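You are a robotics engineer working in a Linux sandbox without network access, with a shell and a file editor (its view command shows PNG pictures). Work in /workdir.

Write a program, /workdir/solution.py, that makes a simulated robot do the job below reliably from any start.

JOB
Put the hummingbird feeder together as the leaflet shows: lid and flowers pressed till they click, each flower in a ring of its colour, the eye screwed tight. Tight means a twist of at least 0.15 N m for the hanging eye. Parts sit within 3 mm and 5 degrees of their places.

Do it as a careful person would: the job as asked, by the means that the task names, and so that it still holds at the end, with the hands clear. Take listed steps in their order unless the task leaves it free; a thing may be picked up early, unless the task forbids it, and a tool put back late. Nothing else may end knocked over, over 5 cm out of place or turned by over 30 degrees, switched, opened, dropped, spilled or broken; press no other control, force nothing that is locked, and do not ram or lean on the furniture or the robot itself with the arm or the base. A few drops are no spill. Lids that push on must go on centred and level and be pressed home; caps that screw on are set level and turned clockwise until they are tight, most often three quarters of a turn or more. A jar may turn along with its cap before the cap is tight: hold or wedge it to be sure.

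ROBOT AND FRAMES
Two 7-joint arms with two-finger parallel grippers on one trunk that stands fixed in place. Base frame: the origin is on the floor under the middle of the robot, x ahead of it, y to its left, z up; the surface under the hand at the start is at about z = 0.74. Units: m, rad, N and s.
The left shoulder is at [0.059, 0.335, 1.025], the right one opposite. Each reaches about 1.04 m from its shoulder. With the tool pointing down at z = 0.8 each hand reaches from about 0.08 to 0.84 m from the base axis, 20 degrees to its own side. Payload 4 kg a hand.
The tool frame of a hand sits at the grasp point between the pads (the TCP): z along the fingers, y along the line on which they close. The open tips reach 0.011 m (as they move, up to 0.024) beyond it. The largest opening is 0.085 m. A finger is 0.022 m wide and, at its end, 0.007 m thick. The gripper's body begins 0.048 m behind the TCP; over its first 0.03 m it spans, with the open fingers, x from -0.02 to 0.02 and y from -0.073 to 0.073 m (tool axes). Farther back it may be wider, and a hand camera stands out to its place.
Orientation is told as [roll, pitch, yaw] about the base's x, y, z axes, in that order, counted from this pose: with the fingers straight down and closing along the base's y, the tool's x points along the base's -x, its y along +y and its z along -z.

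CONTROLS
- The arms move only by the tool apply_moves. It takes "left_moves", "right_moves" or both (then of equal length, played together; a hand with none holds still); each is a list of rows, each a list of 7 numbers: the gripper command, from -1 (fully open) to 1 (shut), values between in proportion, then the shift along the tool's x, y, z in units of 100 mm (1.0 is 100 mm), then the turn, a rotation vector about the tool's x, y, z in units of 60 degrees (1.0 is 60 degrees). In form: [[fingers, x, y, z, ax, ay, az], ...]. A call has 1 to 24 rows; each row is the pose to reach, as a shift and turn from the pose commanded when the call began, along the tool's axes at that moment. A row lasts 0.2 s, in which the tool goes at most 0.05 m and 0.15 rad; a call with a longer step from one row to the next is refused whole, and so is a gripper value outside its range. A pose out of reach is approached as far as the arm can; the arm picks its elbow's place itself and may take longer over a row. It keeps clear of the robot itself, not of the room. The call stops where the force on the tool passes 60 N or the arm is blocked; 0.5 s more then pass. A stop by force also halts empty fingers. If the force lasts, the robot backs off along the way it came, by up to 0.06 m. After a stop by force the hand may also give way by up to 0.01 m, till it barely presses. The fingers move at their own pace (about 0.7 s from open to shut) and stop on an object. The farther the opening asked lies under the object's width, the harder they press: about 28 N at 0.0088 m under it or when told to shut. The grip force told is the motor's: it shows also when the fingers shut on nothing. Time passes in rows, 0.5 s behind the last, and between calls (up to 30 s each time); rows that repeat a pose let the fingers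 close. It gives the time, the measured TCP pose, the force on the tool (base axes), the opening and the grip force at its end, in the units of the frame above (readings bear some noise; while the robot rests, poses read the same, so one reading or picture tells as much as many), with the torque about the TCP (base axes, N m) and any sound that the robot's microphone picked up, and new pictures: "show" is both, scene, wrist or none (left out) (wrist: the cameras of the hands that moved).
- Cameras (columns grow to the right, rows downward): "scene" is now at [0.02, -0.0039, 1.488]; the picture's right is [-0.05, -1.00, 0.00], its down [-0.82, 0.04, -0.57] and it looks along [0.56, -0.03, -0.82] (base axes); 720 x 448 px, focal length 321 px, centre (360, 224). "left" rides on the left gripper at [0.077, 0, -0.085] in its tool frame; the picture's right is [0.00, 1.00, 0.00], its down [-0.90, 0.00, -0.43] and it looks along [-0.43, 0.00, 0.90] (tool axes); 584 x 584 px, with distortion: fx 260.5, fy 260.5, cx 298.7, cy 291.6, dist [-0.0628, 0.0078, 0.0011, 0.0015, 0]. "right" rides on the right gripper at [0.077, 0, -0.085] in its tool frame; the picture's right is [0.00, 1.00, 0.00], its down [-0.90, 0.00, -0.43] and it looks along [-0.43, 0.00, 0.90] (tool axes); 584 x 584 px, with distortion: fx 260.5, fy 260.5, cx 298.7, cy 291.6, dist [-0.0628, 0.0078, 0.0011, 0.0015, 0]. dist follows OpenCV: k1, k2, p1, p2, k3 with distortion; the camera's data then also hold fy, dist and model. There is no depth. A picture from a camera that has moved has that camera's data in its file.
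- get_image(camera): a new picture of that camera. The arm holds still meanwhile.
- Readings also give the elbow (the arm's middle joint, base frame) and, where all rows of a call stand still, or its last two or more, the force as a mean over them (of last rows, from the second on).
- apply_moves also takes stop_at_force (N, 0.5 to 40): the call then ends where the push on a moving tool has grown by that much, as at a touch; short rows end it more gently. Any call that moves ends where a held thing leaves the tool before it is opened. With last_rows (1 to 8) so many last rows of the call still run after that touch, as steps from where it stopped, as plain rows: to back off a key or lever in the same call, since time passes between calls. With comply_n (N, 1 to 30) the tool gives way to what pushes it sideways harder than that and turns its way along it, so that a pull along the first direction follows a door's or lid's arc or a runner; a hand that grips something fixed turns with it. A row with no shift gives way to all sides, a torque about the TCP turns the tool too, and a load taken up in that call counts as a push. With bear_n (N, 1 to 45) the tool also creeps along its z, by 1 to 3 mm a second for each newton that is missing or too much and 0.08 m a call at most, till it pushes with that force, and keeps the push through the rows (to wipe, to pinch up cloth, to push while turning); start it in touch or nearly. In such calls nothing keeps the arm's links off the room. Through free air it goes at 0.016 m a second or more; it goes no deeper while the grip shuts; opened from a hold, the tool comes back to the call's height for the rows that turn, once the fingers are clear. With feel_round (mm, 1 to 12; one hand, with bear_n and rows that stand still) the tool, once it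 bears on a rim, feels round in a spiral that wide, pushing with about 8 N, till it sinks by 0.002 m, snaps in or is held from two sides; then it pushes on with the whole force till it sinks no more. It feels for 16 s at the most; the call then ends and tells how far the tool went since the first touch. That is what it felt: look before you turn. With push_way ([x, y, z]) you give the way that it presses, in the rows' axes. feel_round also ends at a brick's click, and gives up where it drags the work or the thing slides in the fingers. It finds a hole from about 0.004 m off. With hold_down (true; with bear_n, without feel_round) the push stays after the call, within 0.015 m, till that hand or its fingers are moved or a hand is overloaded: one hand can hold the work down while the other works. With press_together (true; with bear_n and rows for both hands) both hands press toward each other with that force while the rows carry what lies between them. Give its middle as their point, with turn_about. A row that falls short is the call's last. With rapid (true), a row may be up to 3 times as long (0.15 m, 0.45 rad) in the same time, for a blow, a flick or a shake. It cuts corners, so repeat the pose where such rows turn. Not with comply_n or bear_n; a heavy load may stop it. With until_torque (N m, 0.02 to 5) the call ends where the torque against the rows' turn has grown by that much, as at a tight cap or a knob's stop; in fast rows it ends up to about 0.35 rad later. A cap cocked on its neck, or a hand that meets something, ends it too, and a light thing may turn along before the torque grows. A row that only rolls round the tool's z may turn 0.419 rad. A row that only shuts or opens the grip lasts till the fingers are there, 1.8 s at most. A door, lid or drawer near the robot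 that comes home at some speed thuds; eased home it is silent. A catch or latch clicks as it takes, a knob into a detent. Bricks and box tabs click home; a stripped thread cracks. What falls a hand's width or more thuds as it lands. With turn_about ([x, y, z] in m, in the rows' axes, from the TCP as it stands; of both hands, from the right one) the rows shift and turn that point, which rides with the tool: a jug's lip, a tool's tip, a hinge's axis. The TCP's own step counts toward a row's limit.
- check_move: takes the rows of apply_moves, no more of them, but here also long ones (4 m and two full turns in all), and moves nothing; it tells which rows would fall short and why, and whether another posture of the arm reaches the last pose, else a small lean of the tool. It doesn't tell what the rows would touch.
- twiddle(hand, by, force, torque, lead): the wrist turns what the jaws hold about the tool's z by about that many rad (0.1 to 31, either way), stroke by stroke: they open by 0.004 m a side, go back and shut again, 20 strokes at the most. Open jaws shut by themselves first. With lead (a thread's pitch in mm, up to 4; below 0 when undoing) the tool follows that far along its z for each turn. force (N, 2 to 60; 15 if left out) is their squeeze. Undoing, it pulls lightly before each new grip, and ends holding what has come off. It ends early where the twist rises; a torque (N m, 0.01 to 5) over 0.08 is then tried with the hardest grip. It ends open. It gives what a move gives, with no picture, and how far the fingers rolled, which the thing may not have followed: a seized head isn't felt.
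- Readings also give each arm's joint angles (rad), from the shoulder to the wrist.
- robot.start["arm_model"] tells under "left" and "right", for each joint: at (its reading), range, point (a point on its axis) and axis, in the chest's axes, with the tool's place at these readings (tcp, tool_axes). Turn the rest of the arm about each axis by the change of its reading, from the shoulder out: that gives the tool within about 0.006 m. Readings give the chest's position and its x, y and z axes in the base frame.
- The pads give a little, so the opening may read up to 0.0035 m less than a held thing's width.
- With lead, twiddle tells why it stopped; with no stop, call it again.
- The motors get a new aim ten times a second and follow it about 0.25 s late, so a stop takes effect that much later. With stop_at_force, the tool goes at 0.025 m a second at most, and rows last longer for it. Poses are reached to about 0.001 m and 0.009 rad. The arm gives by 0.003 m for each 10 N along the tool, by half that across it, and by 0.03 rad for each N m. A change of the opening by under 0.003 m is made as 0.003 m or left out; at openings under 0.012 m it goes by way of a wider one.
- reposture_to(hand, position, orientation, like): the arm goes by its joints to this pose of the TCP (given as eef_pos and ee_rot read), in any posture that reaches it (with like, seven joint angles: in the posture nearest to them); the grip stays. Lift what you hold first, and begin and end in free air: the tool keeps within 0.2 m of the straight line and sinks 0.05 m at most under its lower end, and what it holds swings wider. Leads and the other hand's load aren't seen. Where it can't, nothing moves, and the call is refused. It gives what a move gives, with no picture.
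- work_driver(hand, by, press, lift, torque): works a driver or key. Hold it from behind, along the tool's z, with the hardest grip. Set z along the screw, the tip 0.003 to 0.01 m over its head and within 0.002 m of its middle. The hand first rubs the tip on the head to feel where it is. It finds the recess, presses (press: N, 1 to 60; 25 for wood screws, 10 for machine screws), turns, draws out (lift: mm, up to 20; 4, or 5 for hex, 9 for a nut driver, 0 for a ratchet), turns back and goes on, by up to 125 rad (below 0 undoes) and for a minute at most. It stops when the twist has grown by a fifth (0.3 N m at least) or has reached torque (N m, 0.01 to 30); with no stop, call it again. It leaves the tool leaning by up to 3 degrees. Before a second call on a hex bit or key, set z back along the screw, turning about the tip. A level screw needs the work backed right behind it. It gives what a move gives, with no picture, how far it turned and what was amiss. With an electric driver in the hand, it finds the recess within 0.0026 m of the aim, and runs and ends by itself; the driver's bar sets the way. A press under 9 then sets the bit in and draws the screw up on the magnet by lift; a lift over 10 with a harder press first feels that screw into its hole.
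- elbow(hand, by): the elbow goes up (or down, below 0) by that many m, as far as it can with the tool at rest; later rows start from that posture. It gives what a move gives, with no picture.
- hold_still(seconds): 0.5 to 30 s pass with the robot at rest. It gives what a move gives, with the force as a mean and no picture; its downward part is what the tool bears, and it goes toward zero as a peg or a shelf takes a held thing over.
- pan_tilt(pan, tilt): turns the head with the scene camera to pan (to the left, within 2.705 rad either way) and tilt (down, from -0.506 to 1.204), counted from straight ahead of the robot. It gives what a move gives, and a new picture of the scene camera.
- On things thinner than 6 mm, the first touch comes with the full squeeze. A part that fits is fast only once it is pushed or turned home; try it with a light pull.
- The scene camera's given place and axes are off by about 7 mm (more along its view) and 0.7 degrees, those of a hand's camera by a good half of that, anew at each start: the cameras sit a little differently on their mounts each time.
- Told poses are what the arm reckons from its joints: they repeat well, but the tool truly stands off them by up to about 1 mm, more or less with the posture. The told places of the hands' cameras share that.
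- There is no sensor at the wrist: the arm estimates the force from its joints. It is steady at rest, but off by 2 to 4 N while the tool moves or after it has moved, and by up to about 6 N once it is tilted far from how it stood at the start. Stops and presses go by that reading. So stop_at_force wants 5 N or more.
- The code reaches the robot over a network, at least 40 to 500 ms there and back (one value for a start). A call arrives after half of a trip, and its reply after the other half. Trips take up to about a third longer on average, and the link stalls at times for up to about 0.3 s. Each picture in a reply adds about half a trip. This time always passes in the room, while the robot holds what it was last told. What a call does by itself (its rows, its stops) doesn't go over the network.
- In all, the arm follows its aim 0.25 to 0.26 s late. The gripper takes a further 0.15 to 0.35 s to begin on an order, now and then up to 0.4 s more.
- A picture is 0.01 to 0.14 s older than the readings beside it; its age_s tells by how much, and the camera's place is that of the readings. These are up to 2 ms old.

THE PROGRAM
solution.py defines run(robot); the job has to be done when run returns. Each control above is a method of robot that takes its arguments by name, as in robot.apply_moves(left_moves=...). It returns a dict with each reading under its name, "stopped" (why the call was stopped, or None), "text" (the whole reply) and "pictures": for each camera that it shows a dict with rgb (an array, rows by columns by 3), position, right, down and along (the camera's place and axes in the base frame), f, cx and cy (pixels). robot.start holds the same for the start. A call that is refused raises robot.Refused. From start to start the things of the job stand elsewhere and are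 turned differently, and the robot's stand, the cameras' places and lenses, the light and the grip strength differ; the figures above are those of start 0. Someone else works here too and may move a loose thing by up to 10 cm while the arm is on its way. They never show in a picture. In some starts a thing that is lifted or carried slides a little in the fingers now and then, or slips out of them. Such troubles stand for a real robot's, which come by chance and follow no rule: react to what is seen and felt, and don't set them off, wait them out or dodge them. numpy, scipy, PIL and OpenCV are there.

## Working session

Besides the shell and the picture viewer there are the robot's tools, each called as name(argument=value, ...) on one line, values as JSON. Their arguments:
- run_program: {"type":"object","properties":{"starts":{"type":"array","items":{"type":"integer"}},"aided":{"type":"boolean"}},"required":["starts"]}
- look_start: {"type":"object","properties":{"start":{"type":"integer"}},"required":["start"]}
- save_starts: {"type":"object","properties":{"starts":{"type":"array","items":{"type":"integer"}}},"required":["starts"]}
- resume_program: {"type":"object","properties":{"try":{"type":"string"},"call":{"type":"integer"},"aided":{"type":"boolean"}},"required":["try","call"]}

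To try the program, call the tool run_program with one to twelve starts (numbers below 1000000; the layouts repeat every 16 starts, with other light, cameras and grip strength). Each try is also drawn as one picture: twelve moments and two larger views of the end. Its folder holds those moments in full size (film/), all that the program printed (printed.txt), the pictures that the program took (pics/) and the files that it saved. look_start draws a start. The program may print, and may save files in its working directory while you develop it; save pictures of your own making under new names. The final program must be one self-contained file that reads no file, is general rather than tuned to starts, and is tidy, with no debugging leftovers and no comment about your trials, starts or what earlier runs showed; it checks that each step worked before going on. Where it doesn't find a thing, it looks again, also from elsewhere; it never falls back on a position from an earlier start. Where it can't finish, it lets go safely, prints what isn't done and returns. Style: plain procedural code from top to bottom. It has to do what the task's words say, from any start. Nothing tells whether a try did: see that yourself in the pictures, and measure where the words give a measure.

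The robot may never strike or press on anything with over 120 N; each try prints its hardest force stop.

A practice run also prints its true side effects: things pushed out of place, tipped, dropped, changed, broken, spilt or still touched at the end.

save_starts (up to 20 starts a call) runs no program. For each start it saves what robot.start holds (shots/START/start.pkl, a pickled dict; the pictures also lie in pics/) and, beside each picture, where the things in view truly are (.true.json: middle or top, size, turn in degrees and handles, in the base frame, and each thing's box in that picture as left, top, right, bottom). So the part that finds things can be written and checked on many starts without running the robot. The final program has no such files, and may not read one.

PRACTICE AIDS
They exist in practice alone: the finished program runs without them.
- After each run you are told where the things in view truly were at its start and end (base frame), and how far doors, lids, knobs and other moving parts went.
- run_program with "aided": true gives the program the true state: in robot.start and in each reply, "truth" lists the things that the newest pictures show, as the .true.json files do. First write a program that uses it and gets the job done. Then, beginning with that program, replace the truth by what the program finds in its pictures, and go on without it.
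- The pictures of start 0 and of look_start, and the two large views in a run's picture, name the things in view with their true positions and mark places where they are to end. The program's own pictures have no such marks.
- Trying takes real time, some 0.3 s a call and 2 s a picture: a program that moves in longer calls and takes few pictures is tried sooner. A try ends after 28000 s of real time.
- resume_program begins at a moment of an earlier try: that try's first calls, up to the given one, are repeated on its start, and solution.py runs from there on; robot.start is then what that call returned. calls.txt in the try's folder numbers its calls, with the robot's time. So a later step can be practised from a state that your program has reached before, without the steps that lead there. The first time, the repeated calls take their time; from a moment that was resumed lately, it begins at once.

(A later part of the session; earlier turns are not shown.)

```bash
                          if kind not in FLOWERS or bot.ports.get(port_at(pose), True)]
            note(views[0])
            return views
    raise Trouble("the feeder doesn't stay put")


def find_on_feeder(kind):
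    """The pose of a part of that kind that shows in or near its seat but isn't counted as fitted; else None."""
    views = look_at_feeder()
    seat = frame(np.append(bot.feeder[:2, 3], TABLE + PARTS[kind].seat))
    if kind in FLOWERS:
        counted = [port_at(pose) for fitted, pose in bot.fitted if fitted == kind]
        ports = [port for port, full in bot.ports.items() if full and FLOWERS[port % 2] == kind and port not in counted]
        return frame(ports_of(seat @ frame(rotvec=rotvec_of(bot.feeder)), 0)[ports[0]]) if ports else None
    if kind == "lid":
        return bot.feeder if measure_lid(views, seat[2, 3], ANY_POSE)[0][2, 3] > seat[2, 3] - 0.01 else None
    if kind == "eye":
        return match_eye(views)
    pose = measure_perch(views, seat[:3, 3]) if kind == "perch" else measure_round(views, kind, seat, ANY_SHIFT)
    return pose if pose is not None and apart(pose, seat) < 0.005 and pose[2, 3] > seat[2, 3] - 0.008 else None


''')

# planning
sub('60','''if FLOWERS[port % 2] == kind and port not in bot.filled]''','''if FLOWERS[port % 2] == kind and not bot.ports.get(port)]''')
sub('60','''def foot_grips(''','''def tips_on(point, bearing, lean, opening):
    """The tool's pose with the lowest edge of the finger tips at the point."""
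    tool = tool_pose(np.zeros(3), bearing, lean)
    return shifted(tool, point - apply(tool, [-0.011 * np.sign(lean), 0, finger_reach(opening)]))


def foot_grips(''')
sub('60','''places.max(axis=0), np.percentile(places[:, 1], 20)''','''places.max(axis=0), places[:, 1].min()''')
sub('60','''right - 0.25, TABLE + 1.3 * height''','''right - 0.12, TABLE + height''')
func('60','strain','''
def strain(hand, way, opening, *groups, floor=TABLE):
    """The cost of coming straight down to a pose: hard postures count, and near misses of the groups of points."""
    cost, pose = effort(hand, *way), way[1]
    if not np.isfinite(cost) or hand_points(pose, opening)[:, 2].min() < floor + 0.0005:
        return np.inf
    cost += 4 * max(0.05 - SIDE[hand] * pose[1, 3], 0) + abs(pose[2, 0]) * (1 - np.cos(bearing_of(pose[:3, 0])))
    for points in groups:
        gap = min(clearance(shifted(pose, height * UP), opening, points) for height in (0, 0.02, 0.04, 0.07))
        cost += 25 * max(1 - gap / 0.008, 0) ** 2
    return cost
''')
sub('60','''    costs = [cost + strain(hand, way_to(None, thing.pose @ grip), width + GAPE, around, itself)
             for cost, hand, grip in options]
''','''    costs = [cost + strain(hand, way_to(kind if stays else None, thing.pose @ grip), width + GAPE, around, itself,
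                           floor=itself[:, 2].min()) for cost, hand, grip in options]
''')
sub('60','def plan_pick(thing, onward):','def plan_pick(thing, onward, stays=False):')
sub('60','''whether it must then be passed to the other hand."""''','''whether it must then be passed to the other hand.
    A part that stays is in its seat already, and is only taken to be turned."""''')
sub('60','''    options = [(cost + extra + effort_aloft(taker, offer @ grip), offer, grip)
               for cost, offer in sorted(offers, key=lambda offer: offer[0])[:60]
               for extra, grip in sorted(grips, key=lambda grip: grip[0])[:6]]
''','''    offers = [(cost + 4 * (straight_way(giver, drawn_back(offer @ inv(held.pose))) is None), offer)
              for cost, offer in sorted(offers, key=lambda offer: offer[0])[:60]]
    options = [(cost + extra + effort_aloft(taker, offer @ grip), offer, grip)
               for cost, offer in offers for extra, grip in sorted(grips, key=lambda grip: grip[0])[:6]]
''')
E
cat > src/70_handling.py <<'E'
# ---------------------------------------------------------------- handling

def descend(hand, tool, force=7, beyond=0.0):
    """Goes down gently to the pose, or so far beyond it, and stops at a touch. Returns how far above the pose the
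    tool then is. A brush from the side also stops the tool, so it goes on for as long as it gets any farther."""
    while True:
        before = pose_of(hand)[2, 3]
        stopped = move(hand, shifted(tool, -beyond * UP), step=0.005, stop_at_force=force)
        above = pose_of(hand)[2, 3] - tool[2, 3]
        if not stopped or above < 0.002 or before - pose_of(hand)[2, 3] < 0.001:
            return above


def shut_on(hand, kind, pose, width, tilt=0.0):
    """Shuts the fingers on a part that has that pose in the tool's frame, and checks that they have it."""
    set_opening(hand, 0)
    if abs(width_of(hand) - width + 0.001) > 0.004:
        set_opening(hand, width + GAPE)
        raise Trouble(f"the {hand} hand didn't get the {kind}")
    bot.held[hand] = SimpleNamespace(kind=kind, pose=pose, width=width, tilt=tilt)


def let_go(hand):
    bot.held[hand] = None
    set_opening(hand, width_of(hand) + RELEASE)


def look_again(hand, thing):
    """A last look at a part from just above, since it may have been moved."""
    views, leeway = [look(hand)], np.array([0.003, 0.003, 0, 0, 0, 0])
    if thing.kind in LARGE:
        pose = measure_round(views, thing.kind, thing.pose, 3 * leeway)
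    else:
        evidence = evidence_of(views, thing.kind, middle_of(thing.kind, thing.pose), 0.0005)
        pose, score = refined(evidence, thing.kind, thing.pose, leeway)
        pose = pose if score > 0.6 else None
    if pose is None or apart(pose, thing.pose) > 0.006:
        raise Trouble(f"the {thing.kind} is no longer where it was")
    thing.pose = pose


def take_hold(hand, thing, grip, width, tilt=0.0):
    bot.missed.append(thing.pose)
    travel(hand, *way_to(None, thing.pose @ grip))
    set_opening(hand, width + GAPE)
    go(hand, shifted(thing.pose @ grip, 0.06 * UP))
    look_again(hand, thing)
    tool = thing.pose @ grip
    go(hand, shifted(tool, 0.04 * UP), tolerance=0.0006)
    above = descend(hand, tool)
    if above > 0.003:
        bot.bounds.append(apply(pose_of(hand), box_points(hand_boxes(width + GAPE)[[0, 3]], 2).reshape(-1, 3)))
        raise Trouble(f"the {hand} hand met something beside the {thing.kind}")
    shut_on(hand, thing.kind, inv(shifted(tool, above * UP)) @ thing.pose, width, tilt)
    bot.missed.pop()
    forget(thing)


def pass_on(giver, offer, grip):
    """The other hand takes the part over in the air."""
    taker, held = OTHER[giver], bot.held[giver]
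    offering, taking = offer @ inv(held.pose), offer @ grip
    travel(giver, drawn_back(offering), offering)
    travel(taker, drawn_back(taking), taking, alone=False)
    set_opening(taker, PARTS[held.kind].width + GAPE + 0.004)
    go(giver, offering, tolerance=0.0007)
    try:
        go(taker, shifted(taking, 0.035 * offer[:3, 2]), tolerance=0.0007)
        go(taker, taking, step=0.005, stop_at_force=8)
        shut_on(taker, held.kind, inv(grip), PARTS[held.kind].width)
        let_go(giver)
    finally:
        empty = giver if bot.held[taker] else taker
        move(empty, drawn_back(pose_of(empty)))
        park(empty)


def fetch(thing):
    """Takes a part by its upper end. Returns the hand that has it."""
    onward = seat_costs(thing.kind)
    hand, grip, width, by_foot = plan_pick(thing, onward)
    take_hold(hand, thing, grip, width, tilt_of(thing.pose) * by_foot)
    go(hand, shifted(pose_of(hand), 0.03 * UP), step=0.01)
    rise(hand)
    if by_foot:
        pass_on(hand, *plan_pass(hand, onward))
        return OTHER[hand]
    return hand


def measure_hold(hand, view):
    """Corrects where the held part sits in the fingers."""
    held, tool = bot.held[hand], pose_of(hand)
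    mark = PARTS[held.kind].mark
    if mark:
        expected = apply(tool @ held.pose, mark[0] * UP)
        centre, clarity = round_centre(unmasked(view), expected, *mark[1:], 0.007)
        if clarity > 0.45:
            held.pose = inv(tool) @ shifted(tool @ held.pose, centre - expected)


def nearest_seat(kind, pose):
    return min(seats_of(kind), key=lambda seat: apart(seat, pose) + 0.01 * norm(rotvec_of(inv(seat) @ pose)))


def aim_at_seat(hand):
    """Carries the held part to the feeder, and measures both from there. Returns the tool's pose for the seat."""
    held = bot.held[hand]
    for _ in range(3):
        cost, seat = best_seat(hand, held.kind, inv(held.pose))
        if not np.isfinite(cost):
            raise Trouble(f"the {hand} hand can't reach a free seat for the {held.kind}")
        way = way_to(held.kind, seat @ inv(held.pose))
        height = apply(way[0], CAMERA_IN_TOOL)[2]
        aside = max((0.23 if held.kind == "lid" else 0.11) - 0.25 * (FULL_LEAN - np.arcsin(way[0][2, 0])), 0)
        looks = {turn: camera_over(bot.feeder[:3, 3], height, way[0], *(aside * heading(turn))[:2])
                 for turn in (0.0, -0.6, 0.6, -1.2, 1.2)}
        travel_easiest(hand, [(abs(turn), [pose] + way) for turn, pose in looks.items()])
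        view = look(hand)
        measure_hold(hand, view)
        if held.kind == "lid":
            dish = shifted(measure_dish(view), PARTS["lid"].seat * UP)
            bot.feeder = dish if apart(dish, bot.feeder) > 0.005 else bot.feeder
        else:
            bot.ports.update({port: True for port, full in measure_feeder(view).items() if full})
        if seats_of(held.kind) and apart(nearest_seat(held.kind, seat), seat) < 0.015:
            return nearest_seat(held.kind, seat) @ inv(held.pose)
    raise Trouble("the feeder doesn't stay put")


def lower(hand, tool):
    """Lowers the held part over the rod or into its port until it touches. Returns how far above its seat it is."""
    part = PARTS[bot.held[hand].kind]
    entry = shifted(tool, (part.entry + 0.007) * UP)
    go(hand, shifted(tool, (ROD_TOP + 0.02 - TABLE - part.seat) * UP))
    if descend(hand, entry) < 0.002:
        go(hand, entry, tolerance=0.0003)
    return descend(hand, tool, beyond=0.008)


def feel_for_hole(hand, tool):
    """Feels round until the held part slips on. Returns the tool's pose for the seat, as corrected by that."""
    rest(hand, 4, bear_n=8, feel_round=4, push_way=(-pose_of(hand)[2, :3]).tolist())
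    bot.aim[hand] = pose_of(hand)
    return shifted(tool, (pose_of(hand) - tool)[:3, 3] * [1, 1, 0])


def put_in_seat(hand):
    """Seats the held part, presses it home if it is to click, and lets go. Returns whether it is surely home."""
    kind = bot.held[hand].kind
    part = PARTS[kind]
    for _ in range(3):
        tool = aim_at_seat(hand)
        bot.sounds = ""
        above = lower(hand, tool)
        if -0.004 < above - part.entry < 0.01:
            tool = feel_for_hole(hand, tool)
            above = descend(hand, tool, beyond=0.008)
        if -0.006 < above < part.entry - 0.004:
            for force in (part.click, 1.6 * part.click):
                if part.click and "snap" not in bot.sounds:
                    above = descend(hand, shifted(tool, -0.006 * UP), force, beyond=0.008) - 0.006
            let_go(hand)
            rise(hand)
            return "snap" in bot.sounds if part.click else above < 0.0025
        rise(hand)
    raise Trouble(f"the {kind} doesn't go into its seat")


def press_home(kind, seat):
    """Presses on a part in its seat with the finger tips, astride the rod. Returns whether it ends at its height."""
    part = PARTS[kind]
    opening, around = 0.0 if kind in FLOWERS else part.width - 0.007, obstacles()
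    top = np.append(seat[:2, 3], TABLE + part.seat + np.vstack(SHAPES[kind])[:, 2].max())
    options = [(hand, way_to(None, tips_on(top, bearing, 0 if kind in FLOWERS else 0.35, opening)))
               for hand, bearing in product(bot.calibrated, ALL_ROUND)]
    hand, way = min(options, key=lambda option: strain(*option, opening, around))
    travel(hand, *way)
    set_opening(hand, opening)
    go(hand, shifted(way[1], (ROD_TOP + 0.01 - top[2]) * UP), tolerance=0.0005)
    above = descend(hand, way[1], beyond=0.008)
    if part.click and -0.006 < above < 0.01:
        above = descend(hand, shifted(way[1], -0.008 * UP), 1.6 * part.click, beyond=0.008) - 0.008
    rise(hand)
    return abs(above) < 0.003


def put_down(hand):
    """Sets the held part down on a free spot of the table, where both hands can reach it if there is room."""
    held, around = bot.held[hand], obstacles()
    radius = norm(np.vstack(SHAPES[held.kind]), axis=1).max()
    spots = [np.array([x, y, TABLE]) for x, y in product(np.arange(0.32, 0.61, 0.04), np.arange(-0.28, 0.4, 0.04))]
    spots.sort(key=lambda spot: 10 * max(radius + 0.04 - norm((around - spot)[:, :2], axis=1).min(), 0)
               + norm(spot[:2] - [0.45, 0]))
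    for spot in spots:
        poses = [resting(held.kind, spot, held.tilt, turn) for turn in ALL_ROUND]
        ways = [way_to(None, pose @ inv(held.pose)) for pose in poses]
        costs = [strain(hand, way, width_of(hand) + RELEASE, around) for way in ways]
        if min(costs) < 15:
            way = travel_easiest(hand, list(zip(costs, ways)))
            descend(hand, way[1], 6, beyond=0.005)
            let_go(hand)
            return rise(hand)
    raise Trouble(f"there is no room to put the {held.kind} down")


E
cat > src/80_steps.py <<'E'
# ---------------------------------------------------------------- the eye

def hold_feeder(hand):
    """Presses the feeder onto the table with shut fingers, which come in from the side onto a flower's head."""
    ways = []
    for top, turn in product(ports_of(bot.feeder, 0.0235), (0, -0.3, 0.3)):
        tool = tips_on(top, bearing_of(top - bot.feeder[:3, 3]) + turn, -0.9, 0)
        above = shifted(tool, 0.018 * UP)
        ways.append((5 * abs(turn), [above @ frame([0, 0, -0.13]), above, tool]))
    set_opening(hand, 0)
    _, above, tool = travel_easiest(hand, ways, alone=False)
    go(hand, above, tolerance=0.001)
    if abs(descend(hand, tool, beyond=0.008)) > 0.005:
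        raise Trouble("the fingers didn't land on a flower")
    rest(hand, 6, bear_n=22, hold_down=True, push_way=(-tool[2, :3]).tolist())


def release_feeder(hand):
    bot.aim[hand] = pose_of(hand)
    if pose_of(hand)[2, 3] < ROD_TOP:
        move(hand, shifted(pose_of(hand), 0.03 * UP), step=0.01)
        move(hand, pose_of(hand) @ frame([0, 0, -0.13]))
    park(hand)


def roll(hand, angle, step, lead=THREAD_PITCH, **options):
    """Turns the tool about its own axis, clockwise from above, following the thread.
    Returns whether a rising twist stopped it."""
    turns = np.linspace(0, angle, int(abs(angle) / step) + 2)[1:]
    stopped = play(hand, [(lead * turn / (2 * np.pi) * UP, turn * UP) for turn in turns], **options)
    bot.aim[hand] = pose_of(hand)
    return "torque" in str(stopped)


def screw_down(hand):
    """Turns the eye, half a turn at a time, until the twist stops the wrist. The stop has to come a second time,
    in a slow turn with slack fingers, which starts with no twist at all."""
    start = pose_of(hand)
    for stroke in range(1, 21):
        done = 0
        while done < np.pi - 0.1:
            if roll(hand, np.pi - done, 0.25 if stroke < 11 else 0.14, until_torque=TIGHT):
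                set_opening(hand, 0.011)
                if roll(hand, 0.7, 0.05, until_torque=TIGHT):
                    return
                set_opening(hand, 0)
                done = wrapped(bearing_of((inv(start) @ pose_of(hand))[:3, 0]) - np.pi / 2) + np.pi / 2
            else:
                done = np.pi
        set_opening(hand, 0.045)
        roll(hand, -np.pi, 0.4, lead=0)
        go(hand, shifted(start, -min(stroke, 12) * THREAD_PITCH / 2 * UP), tolerance=0.0006)
        set_opening(hand, 0)
        if not 0.002 < width_of(hand) < 0.012:
            raise Trouble("the eye is no longer between the fingers")
    raise Trouble("the eye turns without getting tight")


def fit_eye(pose):
    """Sets the eye on the rod, unless it stands there in that pose already, and screws it tight."""
    if pose is None:
        hand = fetch(find("eye"))
        tool = aim_at_seat(hand)
        above = lower(hand, tool)
        if not -0.006 < above < 0.014:
            raise Trouble("the eye doesn't meet the rod")
    else:
        thing, above = loose("eye", pose), 0
        hand, grip, width, _ = plan_pick(thing, {(hand, 0): 0 for hand in HANDS}, stays=True)
        take_hold(hand, thing, grip, width)
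    try:
        hold_feeder(OTHER[hand])
        if above > 0.0005:
            descend(hand, feel_for_hole(hand, tool), beyond=0.008)
        bot.held[hand] = None
        screw_down(hand)
    finally:
        if pose is not None or not bot.held[hand]:
            let_go(hand)
        release_feeder(OTHER[hand])
    rise(hand)
    pose = find_on_feeder("eye")
    if pose is None:
        raise Trouble("the eye doesn't show on the rod")
    bot.fitted.append(("eye", inv(bot.feeder) @ pose))


# ---------------------------------------------------------------- the steps

def get_ready():
    """Checks the hands' cameras on the lid: one while it lies on the table, the other once it is on the dish."""
    if not bot.calibrated:
        if not known("lid"):
            survey(wide=True)
        if not known("lid"):
            raise Trouble("no lid is to be seen")
        lid = known("lid")[0].pose
        calibrate(nearer_hand(lid[:3, 3]), lid)
        bot.bounds.append(work_area())
    elif bot.fitted and len(bot.calibrated) == 1:
        calibrate(OTHER[bot.calibrated[0]], bot.feeder)


def settle(kind, pose, home=False):
    """Makes sure that a part which shows on the feeder sits right, and counts it as fitted if so."""
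    if kind == "perch" and norm(rotvec_of(inv(nearest_seat(kind, pose)) @ pose)) > np.radians(3.5):
        return False
    if not home and not press_home(kind, pose):
        return False
    bot.fitted.append((kind, inv(bot.feeder) @ pose))
    forget(*[thing for thing in bot.things if thing.kind not in to_do()])
    return True


def fit(kind):
    """Fits the next part. After a mishap it may be on the feeder already, so that is looked at first."""
    upset = not bot.surveyed
    if upset:
        survey()
    get_ready()
    pose = find_on_feeder(kind) if upset and not known("dish") else None
    if kind == "eye":
        return fit_eye(pose)
    if pose is not None and settle(kind, pose):
        return
    if kind == "lid" and pose is None:
        dish = find("dish")
        bot.feeder = shifted(dish.pose, PARTS["lid"].seat * UP)
        forget(dish)
    if kind in FLOWERS and pose is not None:
        bot.things.append(loose(kind, pose))
    home = put_in_seat(fetch(find(kind) if pose is None or kind in FLOWERS else loose(kind, pose)))
    pose = find_on_feeder(kind)
    if pose is None or not settle(kind, pose, home):
        raise Trouble(f"the {kind} doesn't sit right")


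def recover():
    """Gets both hands empty and into free air after something went wrong."""
    bot.surveyed = False
    bot.aim = {hand: pose_of(hand) for hand in HANDS}
    for hand in HANDS:
        rise(hand)
    for hand in HANDS:
        if bot.held[hand]:
            put_down(hand)


def withdraw():
    """Ends with empty hands that are clear of the work. A part that found no better spot is set down where it is."""
    for hand in HANDS:
        if bot.held[hand]:
            descend(hand, shifted(pose_of(hand), (TABLE - pose_of(hand)[2, 3]) * UP), 6)
            let_go(hand)
        park(hand)


def tried(action, *arguments):
    """Does the action, and tells what went wrong if something did. Returns whether it worked."""
    try:
        action(*arguments)
    except (Trouble, bot.robot.Refused) as trouble:
        print(f"Trouble: {trouble}.")
        return False
    return True


def run(robot):
    vars(bot).update(robot=robot, reply=robot.start, sounds="", held=dict.fromkeys(HANDS),
                     opening=dict.fromkeys(HANDS, FULL_OPENING), mount=dict.fromkeys(HANDS, np.eye(4)), calibrated=[],
                     surveyed=False, things=[], bounds=[], missed=[],
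                     feeder=frame([0.5, 0, TABLE + PARTS["lid"].seat]), fitted=[], ports={})
    bot.aim = {hand: pose_of(hand) for hand in HANDS}
    assemble()


def assemble():
    mishaps = Counter()
    while to_do() and mishaps[len(bot.fitted)] < TRIES:
        kind = to_do()[0]
        if not any(bot.held.values()) and tried(fit, kind):
            print(f"The {kind} is in place.")
        else:
            mishaps[len(bot.fitted)] += 1
            tried(recover)
    for _ in range(3):
        if tried(withdraw):
            break
    print("Not done: " + ", ".join(to_do()) + "." if to_do() else "The feeder is complete.")
E
cat > driver.py <<'E'
# development driver: runs the program with logging and comparisons against the truth
import copy,traceback,os
exec(open('/workdir/dev.py').read())
exec(source())
_run=run
TRIES=globals().get('DEV_TRIES',TRIES)
G=globals()
def _truth(kind,near=None):
    for e in P.log[::-1][:3]:
        T=[t for t in e['truth'] or [] if NAMES.get(t['name'])==kind]
        if T: return min(T,key=lambda t:norm(np.array(t['centre'])-near)) if near is not None else T[0]
def _cmp(kind,pose):
    c=apply(pose,np.array([0,0,(np.vstack(SHAPES[kind])[:,2].max())/2]))
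    t=_truth(kind,c); s=f"{kind} at {c.round(3)} tilt {np.degrees(tilt_of(pose)):.0f} turn {np.degrees(bearing_of(pose[:3,0])):.0f}"
    if t: s+=f" | err {((c-t['centre'])*1000).round(1)} true tilt {t['tilt']} yaw {t['yaw']}"
    return s
def _d(tool): return 'b%d l%d'%(np.degrees(bearing_of(tool[:3,0])),np.degrees(np.arcsin(tool[2,0])))
def _wrap(name,after=None,before=None,tag=None):
    f=G[name]
    def g(*a,**k):
        old=P.tag
        if tag: P.tag=tag(*a,**k)
        if before: before(*a,**k)
        try: r=f(*a,**k)
        finally: P.tag=old
        if after:
            try: after(r,*a,**k)
            except Trouble: raise
            except Exception: traceback.print_exc()
        return r
    G[name]=g
class Done(BaseException): pass
def _state(kind):
    st={k:v for k,v in vars(bot).items() if k not in('robot','reply')}
    pickle.dump(st,open(f'state_{P.n}.pkl','wb')); print(f"== #{P.n} t={bot.reply['clock']:.0f} {kind}")
    if len(bot.fitted)>=G.get('UNTIL',99): raise Done
def _examined(r,thing): print('  examine',r,_cmp(thing.kind,thing.pose))
def _ms(r,views,kind,place): print(f'     match {kind} {r[1]:.3f} tilt {np.degrees(tilt_of(r[0])):.0f} z {points_of(kind,r[0])[:,2].min():.4f}')
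def _hold(r,hand,view):
    h=bot.held[hand]; print('  held',_cmp(h.kind,pose_of(hand)@h.pose),'moved',((pose_of(hand)@h.pose-pose_of(hand)@G['_h0'])[:3,3]*1000).round(1))
def _drop(where):
    # DROPS: list of (kind, where[, dx, dy, dz]); the fingers open there once, as if the part had slipped
    def f(r,hand,*a,**k):
        for d in G.get('DROPS',[]):
            if bot.held[hand] and d[0]==bot.held[hand].kind and d[1]==where:
                G['DROPS'].remove(d)
                if len(d)>2: go(hand,nudged(pose_of(hand),np.array((list(d[2:])+[0]*6)[:6],float)))
                print('  DROP',d,pose_of(hand)[:3,3]); h,bot.held[hand]=bot.held[hand],None
                set_opening(hand,h.width+0.006); rest(hand,3); bot.held[hand]=h; set_opening(hand,0); rest(hand,3)
                return
    return f
def _instrument():
    _wrap('fit',before=_state)
    _wrap('survey',tag=lambda **k:'survey',after=lambda r,**k:print('  survey',k or '',[(t.kind[:6],*t.pose[:2,3].round(2).tolist()) for t in bot.things]))
    _wrap('calibrate',tag=lambda *a:'calibrate',after=lambda r,h,l:print('  mount',h,(bot.mount[h][:3,3]*1000).round(1),(rotvec_of(bot.mount[h])*1000).round(1)))
    _wrap('examine',tag=lambda t:'examine '+t.kind,after=_examined)
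    _wrap('match_small',after=_ms)
    _wrap('look_again',tag=lambda h,t:'again '+t.kind,after=lambda r,h,t:print('  again',_cmp(t.kind,t.pose)))
    _wrap('take_hold',before=lambda h,t,g,*a:print('  pick',h,_d(t.pose@g)),after=lambda r,h,*a:print('  width',width_of(h)))
    _wrap('aim_at_seat',tag=lambda h:'aim '+bot.held[h].kind,after=lambda r,h:print('  aim',h,_d(r),_cmp('lid',bot.feeder) if bot.fitted else _cmp('dish',shifted(bot.feeder,-.026*UP))))
    _wrap('measure_hold',before=lambda h,v:G.update(_h0=bot.held[h].pose),after=_hold)
    _wrap('lower',after=lambda r,*a:print(f'  lower above {r*1000:.1f}'))
    _wrap('find_on_feeder',tag=lambda k:'confirm '+k,after=lambda r,k:print('  on feeder',r is not None and _cmp(k,r),''.join(str(int(bot.ports.get(p,2))) for p in range(6))))
    _wrap('press_home',tag=lambda *a:'press',after=lambda r,*a:print('  press',r))
    _wrap('pass_on',tag=lambda *a:'pass')
    _wrap('carry_to',after=lambda r,h,t:r or print('     CARRY FAILED',h,straight_way(h,t) is not None,pose_of(h)[:3,3],t[:3,3],_d(pose_of(h)),_d(t),bot.reply[h+'_joint angles']))
    _wrap('roll',before=lambda *a,**k:G.update(_rolls=G.get('_rolls',0)+(a[1]<0)),after=lambda r,h,a,*x,**k:(r or 0<a<1) and print(f'     roll {a:.2f} stroke',G['_rolls'],pose_of(h)[:3,3],bot.reply[h+'_ft_force'],bot.reply[h+'_ft_torque'],width_of(h),r))
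    _wrap('rise',after=_drop('rise')); _wrap('aim_at_seat',after=_drop('aim')); _wrap('lower',after=_drop('lower')); _wrap('carry_to',after=_drop('carry'))
    if 'HOOK' in G: HOOK()
def _final():
    for e in P.log[::-1][:1]:
        T={}
        for t in e['truth'] or []:
            if t['name'] in NAMES: T.setdefault(NAMES[t['name']],[]).append(t)
        if 'lid' in T:
            l=T['lid'][0]; print('FINAL',[(k[:3],round(1000*norm(np.subtract(t['centre'],l['centre'])[:2])),round(1000*t['centre'][2]),t['tilt'],*([round(wrapped(t['yaw']-l['yaw'],120))] if k=='perch' else [])) for k in T for t in T[k]])
def run(robot):
    global P
    P=Proxy(robot,globals().get('VERBOSE',1)); P.n=globals().get('CALL',0)
    P.extra=lambda h:dict(mount=bot.mount.get(h),held=copy.deepcopy(bot.held.get(h)),feeder=bot.feeder)
    _instrument()
    try:
        if RESUME:
            vars(bot).update(pickle.load(open(RESUME,'rb')),robot=P,reply=robot.start)
            if 'left_eef_pos' not in robot.start: bot.reply=P.hold_still(seconds=0.5)
            G.get('MAIN',assemble)()
        else: _run(P)
    except Done: pass
    finally:
        _final(); print('cpu',time.process_time(),'clock',P.last['clock'],'calls',P.n); P.save()
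E
cat > t_onfeeder.py <<'E'
import sys
exec(open('dev.py').read()); exec(source())
G=globals()
for run in eval(sys.argv[1]):
  L=load(run)
  for i,e in enumerate(L[:-1]):
    if e['tag'].startswith('confirm') and L[i+1]['tag']==e['tag'] and L[i+1]['n']==e['n']+2 and 'yellow' not in e['tag']:
        views=[mkview(G,x['pic'],x['r'],x['h'],x['mount']) for x in (L[i+1],e)]
        bot.feeder=e['feeder']; bot.fitted=[]; bot.things=[]
        try: bot.ports=measure_feeder(views[0])
        except Trouble as t: print(run,i,t); continue
        look_at_feeder=lambda:views
        seat=frame(np.append(bot.feeder[:2,3],TABLE+PARTS['perch'].seat))
        out=[k for k in ('lid','perch','spacer','moat','eye') if find_on_feeder(k) is not None]
        print(run,i,e['tag'],out,''.join(str(int(bot.ports.get(p,2))) for p in range(6)),'spokes %.2f'%spokes(views[0],seat)[1])
E
python t_onfeeder.py "['031_start%d'%i for i in range(1,9)]" 2>&1 | cut -c1-130
```

```text
031_start2 20 confirm lid ['lid', 'spacer'] 000000 spokes 0.28
031_start2 64 confirm white flower ['lid'] 101110 spokes 0.36
031_start3 20 confirm lid ['lid'] 000000 spokes 0.23
031_start3 52 confirm white flower ['lid', 'spacer'] 101011 spokes 0.21
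031_start3 58 confirm white flower ['lid'] 101111 spokes 0.22
031_start3 64 confirm white flower ['lid'] 111111 spokes 0.25
031_start3 70 confirm perch ['lid', 'perch'] 111111 spokes 0.49
031_start3 76 confirm spacer ['lid', 'perch', 'spacer'] 111111 spokes 0.48
031_start3 82 confirm moat ['lid', 'spacer', 'moat'] 111111 spokes 0.57
031_start4 22 confirm lid ['lid', 'spacer'] 000000 spokes 0.26
031_start4 54 confirm white flower ['lid'] 101110 spokes 0.31
031_start4 60 confirm white flower ['lid', 'spacer'] 111110 spokes 0.30
031_start4 66 confirm white flower ['lid'] 111111 spokes 0.30
031_start4 72 confirm perch ['lid', 'perch'] 111111 spokes 0.60
031_start4 90 confirm spacer ['lid', 'perch', 'spacer'] 111111 spokes 0.58
031_start4 96 confirm moat ['lid', 'spacer', 'moat'] 111111 spokes 0.50
031_start5 20 confirm lid ['lid'] 000000 spokes 0.25
031_start5 72 confirm white flower ['lid', 'spacer'] 101100 spokes 0.29
031_start5 78 confirm white flower ['lid', 'spacer'] 111100 spokes 0.28
031_start5 84 confirm white flower ['lid', 'spacer'] 111101 spokes 0.32
031_start5 90 confirm perch ['lid', 'perch'] 111121 spokes 0.68
031_start5 96 confirm spacer ['lid', 'perch', 'spacer'] 111121 spokes 0.70
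031_start5 111 confirm moat ['lid', 'spacer', 'moat'] 111121 spokes 0.57
031_start6 20 confirm lid ['lid', 'spacer'] 000000 spokes 0.23
031_start6 52 confirm white flower ['lid'] 101011 spokes 0.38
031_start6 65 confirm white flower ['lid', 'spacer'] 111011 spokes 0.37
031_start6 72 confirm white flower ['lid', 'spacer'] 111210 spokes 0.35
031_start7 20 confirm lid ['lid', 'spacer'] 000000 spokes 0.22
031_start8 20 confirm lid ['lid', 'spacer'] 000000 spokes 0.23
031_start8 52 confirm white flower ['lid'] 101110 spokes 0.33
031_start8 58 confirm white flower ['lid'] 111110 spokes 0.31
031_start8 64 confirm white flower ['lid'] 111111 spokes 0.29
031_start8 70 confirm perch ['lid', 'perch'] 111111 spokes 0.72
031_start8 82 confirm spacer ['lid', 'perch', 'spacer'] 111111 spokes 0.72
031_start8 88 confirm moat ['lid', 'spacer', 'moat'] 111111 spokes 0.61
```

```bash
cd /workdir && ls && wc -l src/*.py && cat src/10*.py src/20*.py src/25*.py
```

```text
cam.py
dev.py
driver.py
ed.py
lib.py
pics
res.sh
runs
sheet.py
shots
solution.py
src
src_031
start0
t_col.py
t_col2.py
t_crop.py
t_crop2.py
t_false.py
t_false2.py
t_false3.py
t_gaps.py
t_hold.py
t_list.py
t_maps.py
t_match.py
t_nut.py
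t_onfeeder.py
t_plan.py
t_ports.py
t_ref.py
t_shape.py
t_spot.py
   83 src/10_head.py
   60 src/20_geometry.py
   97 src/25_shapes.py
  221 src/30_arms.py
  179 src/40_pictures.py
  210 src/45_measuring.py
  234 src/50_finding.py
  152 src/60_planning.py
  206 src/70_handling.py
  189 src/80_steps.py
 1631 total
"""Puts the hummingbird feeder together as its leaflet shows.

Order: lid, yellow flowers, white flowers, perch ring, spacer tube, ant moat, hanging eye.
Poses are 4x4 matrices in the base frame. A part's own frame has its origin in the middle
of its foot and its z along the axis that stands upright in the finished feeder.
"""
from collections import Counter
from itertools import product
from types import SimpleNamespace

import cv2
import numpy as np
from numpy.linalg import inv, norm
from scipy.optimize import least_squares, minimize
from scipy.spatial.transform import Rotation

HANDS = ("left", "right")
SIDE = {"left": 1.0, "right": -1.0}
OTHER = {"left": "right", "right": "left"}
UP = np.array([0.0, 0.0, 1.0])
TOOL_DOWN = np.diag([-1.0, 1.0, -1.0])
THIRD, SIXTH = 2 * np.pi / 3, np.pi / 3
ALL_ROUND = np.radians(np.arange(0, 360, 15))
# How far a measurement may move a pose: along x, y and z, and about them.
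ANY_SHIFT, ANY_POSE = np.array([0.02, 0.02, 0.02, 0, 0, 0]), np.array([0.02, 0.02, 0.02, 0.05, 0.05, 0.3])

# The robot.
UPPER_ARM, FOREARM, WRIST_TO_TCP = 0.4208, 0.3143, 0.3095
JOINT_LIMITS = np.array([3.05, 2.19, 3.05, 2.53, 3.05, 2.04, 3.05])
REACH = 0.715
FULL_OPENING = 0.085
GAPE, RELEASE = 0.018, 0.011  # how much wider than a part the fingers open to take it, and to let it go
CAMERA_IN_TOOL = np.array([0.077, 0.0, -0.085])
FULL_LEAN = 0.68  # at this lean the hand's camera looks straight down on what the fingers hold
CARRY_Z = 0.92  # a held part is clear of the rod and of everything on the table
TRAVEL_Z = 1.0  # so is a hand that swings by its joints
LOOKING_Z = 1.04  # the camera's height for a close look, with the hand clear of everything

# The feeder.
TABLE = 0.74
LID_TOP = TABLE + 0.037
ROD_TOP = TABLE + 0.12
PORT_CIRCLE = 0.05
THREAD_PITCH = 0.00115
TIGHT = 0.35  # the twist that ends the screwing: well over the 0.15 N m asked, since its reading is noisy
# Round edges that can be measured from above: their height on the part, and the radii between which they lie.
RING, DOT, DISH_RIM = (0.011, 0.0085, 0.012), (0.0215, 0.0005, 0.0035), (0.032, 0.069, 0.075)
# The large parts as seen from above: their tone, its height, and the radii between which it lies.
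LARGE = {"dish": ("white", 0.028, 0.03, 0.072), "lid": ("red", 0.011, 0.03, 0.075),
         "perch": ("dark", 0.004, 0.092, 0.099)}

# For each part: its tone and a round edge on top; the width that the fingers take, the height of their lowest
# corner and the ways they may face; the height of its seat over the table and how far above that it meets the rod
# or its hole; the force that clicks it home; and the tilts at which it can rest. A part that rests at a tilt with
# a grip given, as (height on its axis, width), is picked up there and passed to the other hand.
FLOWER = dict(mark=DOT, width=0.025, corner=0.0145, bearings=ALL_ROUND, seat=0.0245, entry=0.012, click=18,
              rests={0: None, 53: None, 90: (-0.0025, 0.008), 180: (0.0025, 0.008)})
PARTS = {kind: SimpleNamespace(**facts) for kind, facts in {
    "lid": dict(mark=(0.024, 0.0035, 0.0155), width=0.028, corner=0.013, bearings=ALL_ROUND,
                seat=0.026, entry=0.094, click=20),
    "yellow flower": dict(FLOWER, tone="yellow"),
    "white flower": dict(FLOWER, tone="white"),
    "perch": dict(mark=(0.014, 0.014, 0.0205), width=0.038, corner=0.002, bearings=SIXTH + THIRD * np.arange(3),
                  seat=0.0365, entry=0.0135, click=0),
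    "spacer": dict(tone="black", mark=(0.035, 0.0035, 0.0105), width=0.018, corner=0.016, bearings=ALL_ROUND,
                   seat=0.05, entry=0.07, click=0, rests={0: None, 90: (0.0, 0.018)}),
    "moat": dict(tone="red", mark=(0.024, 0.025, 0.0295), width=0.056, corner=0.008, bearings=ALL_ROUND,
                 seat=0.085, entry=0.035, click=0, rests={0: None, 90: (-0.005, 0.056)}),
    "eye": dict(tone="yellow", mark=None, width=0.006, corner=0.024, bearings=np.array([0, np.pi]),
                seat=0.116, entry=0.004, click=0, rests={0: None, 108: (0.006, 0.026)}),
}.items()}
BORE = 10  # square mm of dark in a yellow disc that mark it as a thumb nut
STEPS = ["lid"] + 3 * ["yellow flower"] + 3 * ["white flower"] + ["perch", "spacer", "moat", "eye"]
TRIES = 6
FLOWERS = ("yellow flower", "white flower")

bot = SimpleNamespace()


class Trouble(Exception):
    """A step went wrong in a way that another attempt may put right."""


# ---------------------------------------------------------------- geometry

def frame(position=(0, 0, 0), rotvec=(0, 0, 0)):
    pose = np.eye(4)
    pose[:3, :3] = Rotation.from_rotvec(rotvec).as_matrix()
    pose[:3, 3] = position
    return pose


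def shifted(pose, shift):
    return frame(shift) @ pose


def nudged(pose, change):
    """The pose after a shift and a turn about its own origin, both given along the base's axes."""
    return frame(pose[:3, 3] + change[:3], change[3:]) @ shifted(pose, -pose[:3, 3])


def apply(pose, points):
    return np.asarray(points) @ pose[:3, :3].T + pose[:3, 3]


def rotvec_of(pose):
    return Rotation.from_matrix(pose[:3, :3]).as_rotvec()


def heading(angle):
    return np.stack([np.cos(angle), np.sin(angle), np.zeros_like(angle)], axis=-1)


def bearing_of(vector):
    return np.arctan2(vector[1], vector[0])


def tilt_of(pose):
    return np.arccos(np.clip(pose[2, 2], -1, 1))


def apart(a, b):
    """The level distance between two poses."""
    return norm(a[:2, 3] - b[:2, 3])


def wrapped(angle, period=2 * np.pi):
    return (angle + period / 2) % period - period / 2


def tool_pose(position, bearing, lean):
    """Fingers down, the camera's side toward the bearing, the wrist leaning away from that side."""
    return frame(position, bearing * UP) @ frame(rotvec=(0, -lean, 0)) @ frame(rotvec=(np.pi, 0, 0))


def camera_over(point, height, pose, back=0.0, left=0.0):
    """The pose with the same orientation that has the hand's camera at that height over the point,
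    or drawn back from there toward the wrist, or to the left."""
    ahead = heading(bearing_of(pose[:3, 0]))
    camera = np.append(point[:2], height) - back * ahead + left * np.cross(UP, ahead)
    return shifted(pose, camera - apply(pose, CAMERA_IN_TOOL))


# ---------------------------------------------------------------- shapes

def turned(*profile):
    """Points on a convex solid of revolution, from (radius, height) pairs in mm."""
    rings = [radius * heading(np.linspace(0, 2 * np.pi, 10 + int(radius), endpoint=False)) + height * UP
             for radius, height in profile]
    return np.vstack(rings) / 1000


def wire(path, radius):
    """Convex pieces of a wire that runs through the points of the path, all in mm."""
    ball = np.vstack([turned((radius, 0), (0.7 * radius, 0.7 * radius), (0.7 * radius, -0.7 * radius)),
                      np.outer([radius, -radius], UP) / 1000])[::2]
    return [np.vstack([ball + a / 1000, ball + b / 1000]) for a, b in zip(path, path[1:])]


def spokes_and_rim():
    rim = wire(96 * heading(np.linspace(0, 2 * np.pi, 37)) + 2.5 * UP, 2.5)
    spokes = [wire(np.outer(np.linspace(21, 96, 16), heading(k * THIRD)) + 2.5 * UP, 2.5) for k in range(3)]
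    return rim + sum(spokes, [])


# Each part as a list of convex pieces.
FLOWER_SHAPE = [turned((10, 12.5), (13.7, 19), (13.7, 25)), turned((2.5, 0), (4, 3), (4, 12))]
SHAPES = {
    "dish": [turned((64, 0), (72, 32)), turned(*[(3.5, height) for height in range(30, 121, 6)])],
    "lid": [turned((14, 11), (14, 24)), turned((76, 0), (76, 11))],
    "yellow flower": FLOWER_SHAPE,
    "white flower": FLOWER_SHAPE,
    "perch": [turned((19, 0), (19, 14))] + spokes_and_rim(),
    "spacer": [turned((9, 0), (9, 12), (9, 24), (9, 35))],
    "moat": [turned((28, 0), (28, 12), (28, 24))],
    "eye": [turned((13, 0), (13, 16))] + wire(13.3 * heading(np.linspace(0, 2 * np.pi, 13))[:, [0, 2, 1]] + 31 * UP, 2.8),
}


def points_of(kind, pose):
    return apply(pose, np.vstack(SHAPES[kind]))


def middle_of(kind, pose):
    points = points_of(kind, pose)
    return (points.min(axis=0) + points.max(axis=0)) / 2


def resting(kind, place, tilt=0.0, turn=0.0):
    """The pose of a part that rests at that tilt, with its middle over the place and its lowest point on it."""
    pose = frame(rotvec=turn * UP) @ frame(rotvec=(tilt, 0, 0))
    return shifted(pose, place - np.append(middle_of(kind, pose)[:2], points_of(kind, pose)[:, 2].min()))


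def ports_of(lid, height):
    """The middles of the lid's six ports; the even ones have the yellow rings."""
    return apply(lid, PORT_CIRCLE * heading(SIXTH * np.arange(6)) + height * UP)


def port_at(pose):
    """The port nearest to a pose that is given in the lid's own frame."""
    return int(np.rint(bearing_of(pose[:3, 3]) / SIXTH)) % 6


def finger_reach(opening):
    """How far the finger tips lie beyond the TCP."""
    return np.sqrt(0.05715 ** 2 - (opening / 2 - 0.0049) ** 2) - 0.0325


def hand_boxes(opening):
    """The hand as boxes in the tool frame, each as its lowest and its highest corner."""
    pad, tip = opening / 2, finger_reach(opening)
    finger = np.array([[[-0.011, pad, tip - 0.015], [0.011, pad + 0.009, tip]],
                       [[-0.011, pad, tip - 0.037], [0.011, pad + 0.014, tip - 0.015]],
                       [[-0.02, pad - 0.004, -0.048], [0.02, pad + 0.04, tip - 0.036]]])
    body = np.array([[[-0.02, -0.073, -0.1], [0.02, 0.073, -0.048]],
                     [[-0.058, -0.02, -0.118], [-0.02, 0.02, -0.082]],
                     [[0.03, -0.014, -0.118], [0.096, 0.014, -0.085]],
                     [[0.03, -0.046, -0.17], [0.075, 0.046, -0.135]],
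                     [[-0.042, -0.042, -0.36], [0.042, 0.042, -0.1]]])
    return np.sort(np.concatenate([finger, finger * [1, -1, 1], body]), axis=1)


def box_points(boxes, count):
    shares = np.stack(np.meshgrid(*[np.linspace(0, 1, count)] * 3), axis=-1).reshape(-1, 3)
    return boxes[:, :1] + shares * (boxes[:, 1:] - boxes[:, :1])


def hand_points(pose, opening):
    return apply(pose, box_points(hand_boxes(opening), 4).reshape(-1, 3))


def clearance(pose, opening, obstacles):
    """The least distance between the hand and the obstacles' points."""
    near = apply(inv(pose), obstacles[norm(obstacles - apply(pose, [0, 0, -0.06]), axis=1) < 0.16])
    boxes = hand_boxes(opening)
    beyond = np.maximum(np.maximum(boxes[:, :1] - near, near - boxes[:, 1:]), 0)
    return np.sqrt(np.sum(beyond ** 2, axis=2).min(initial=1.0))
```

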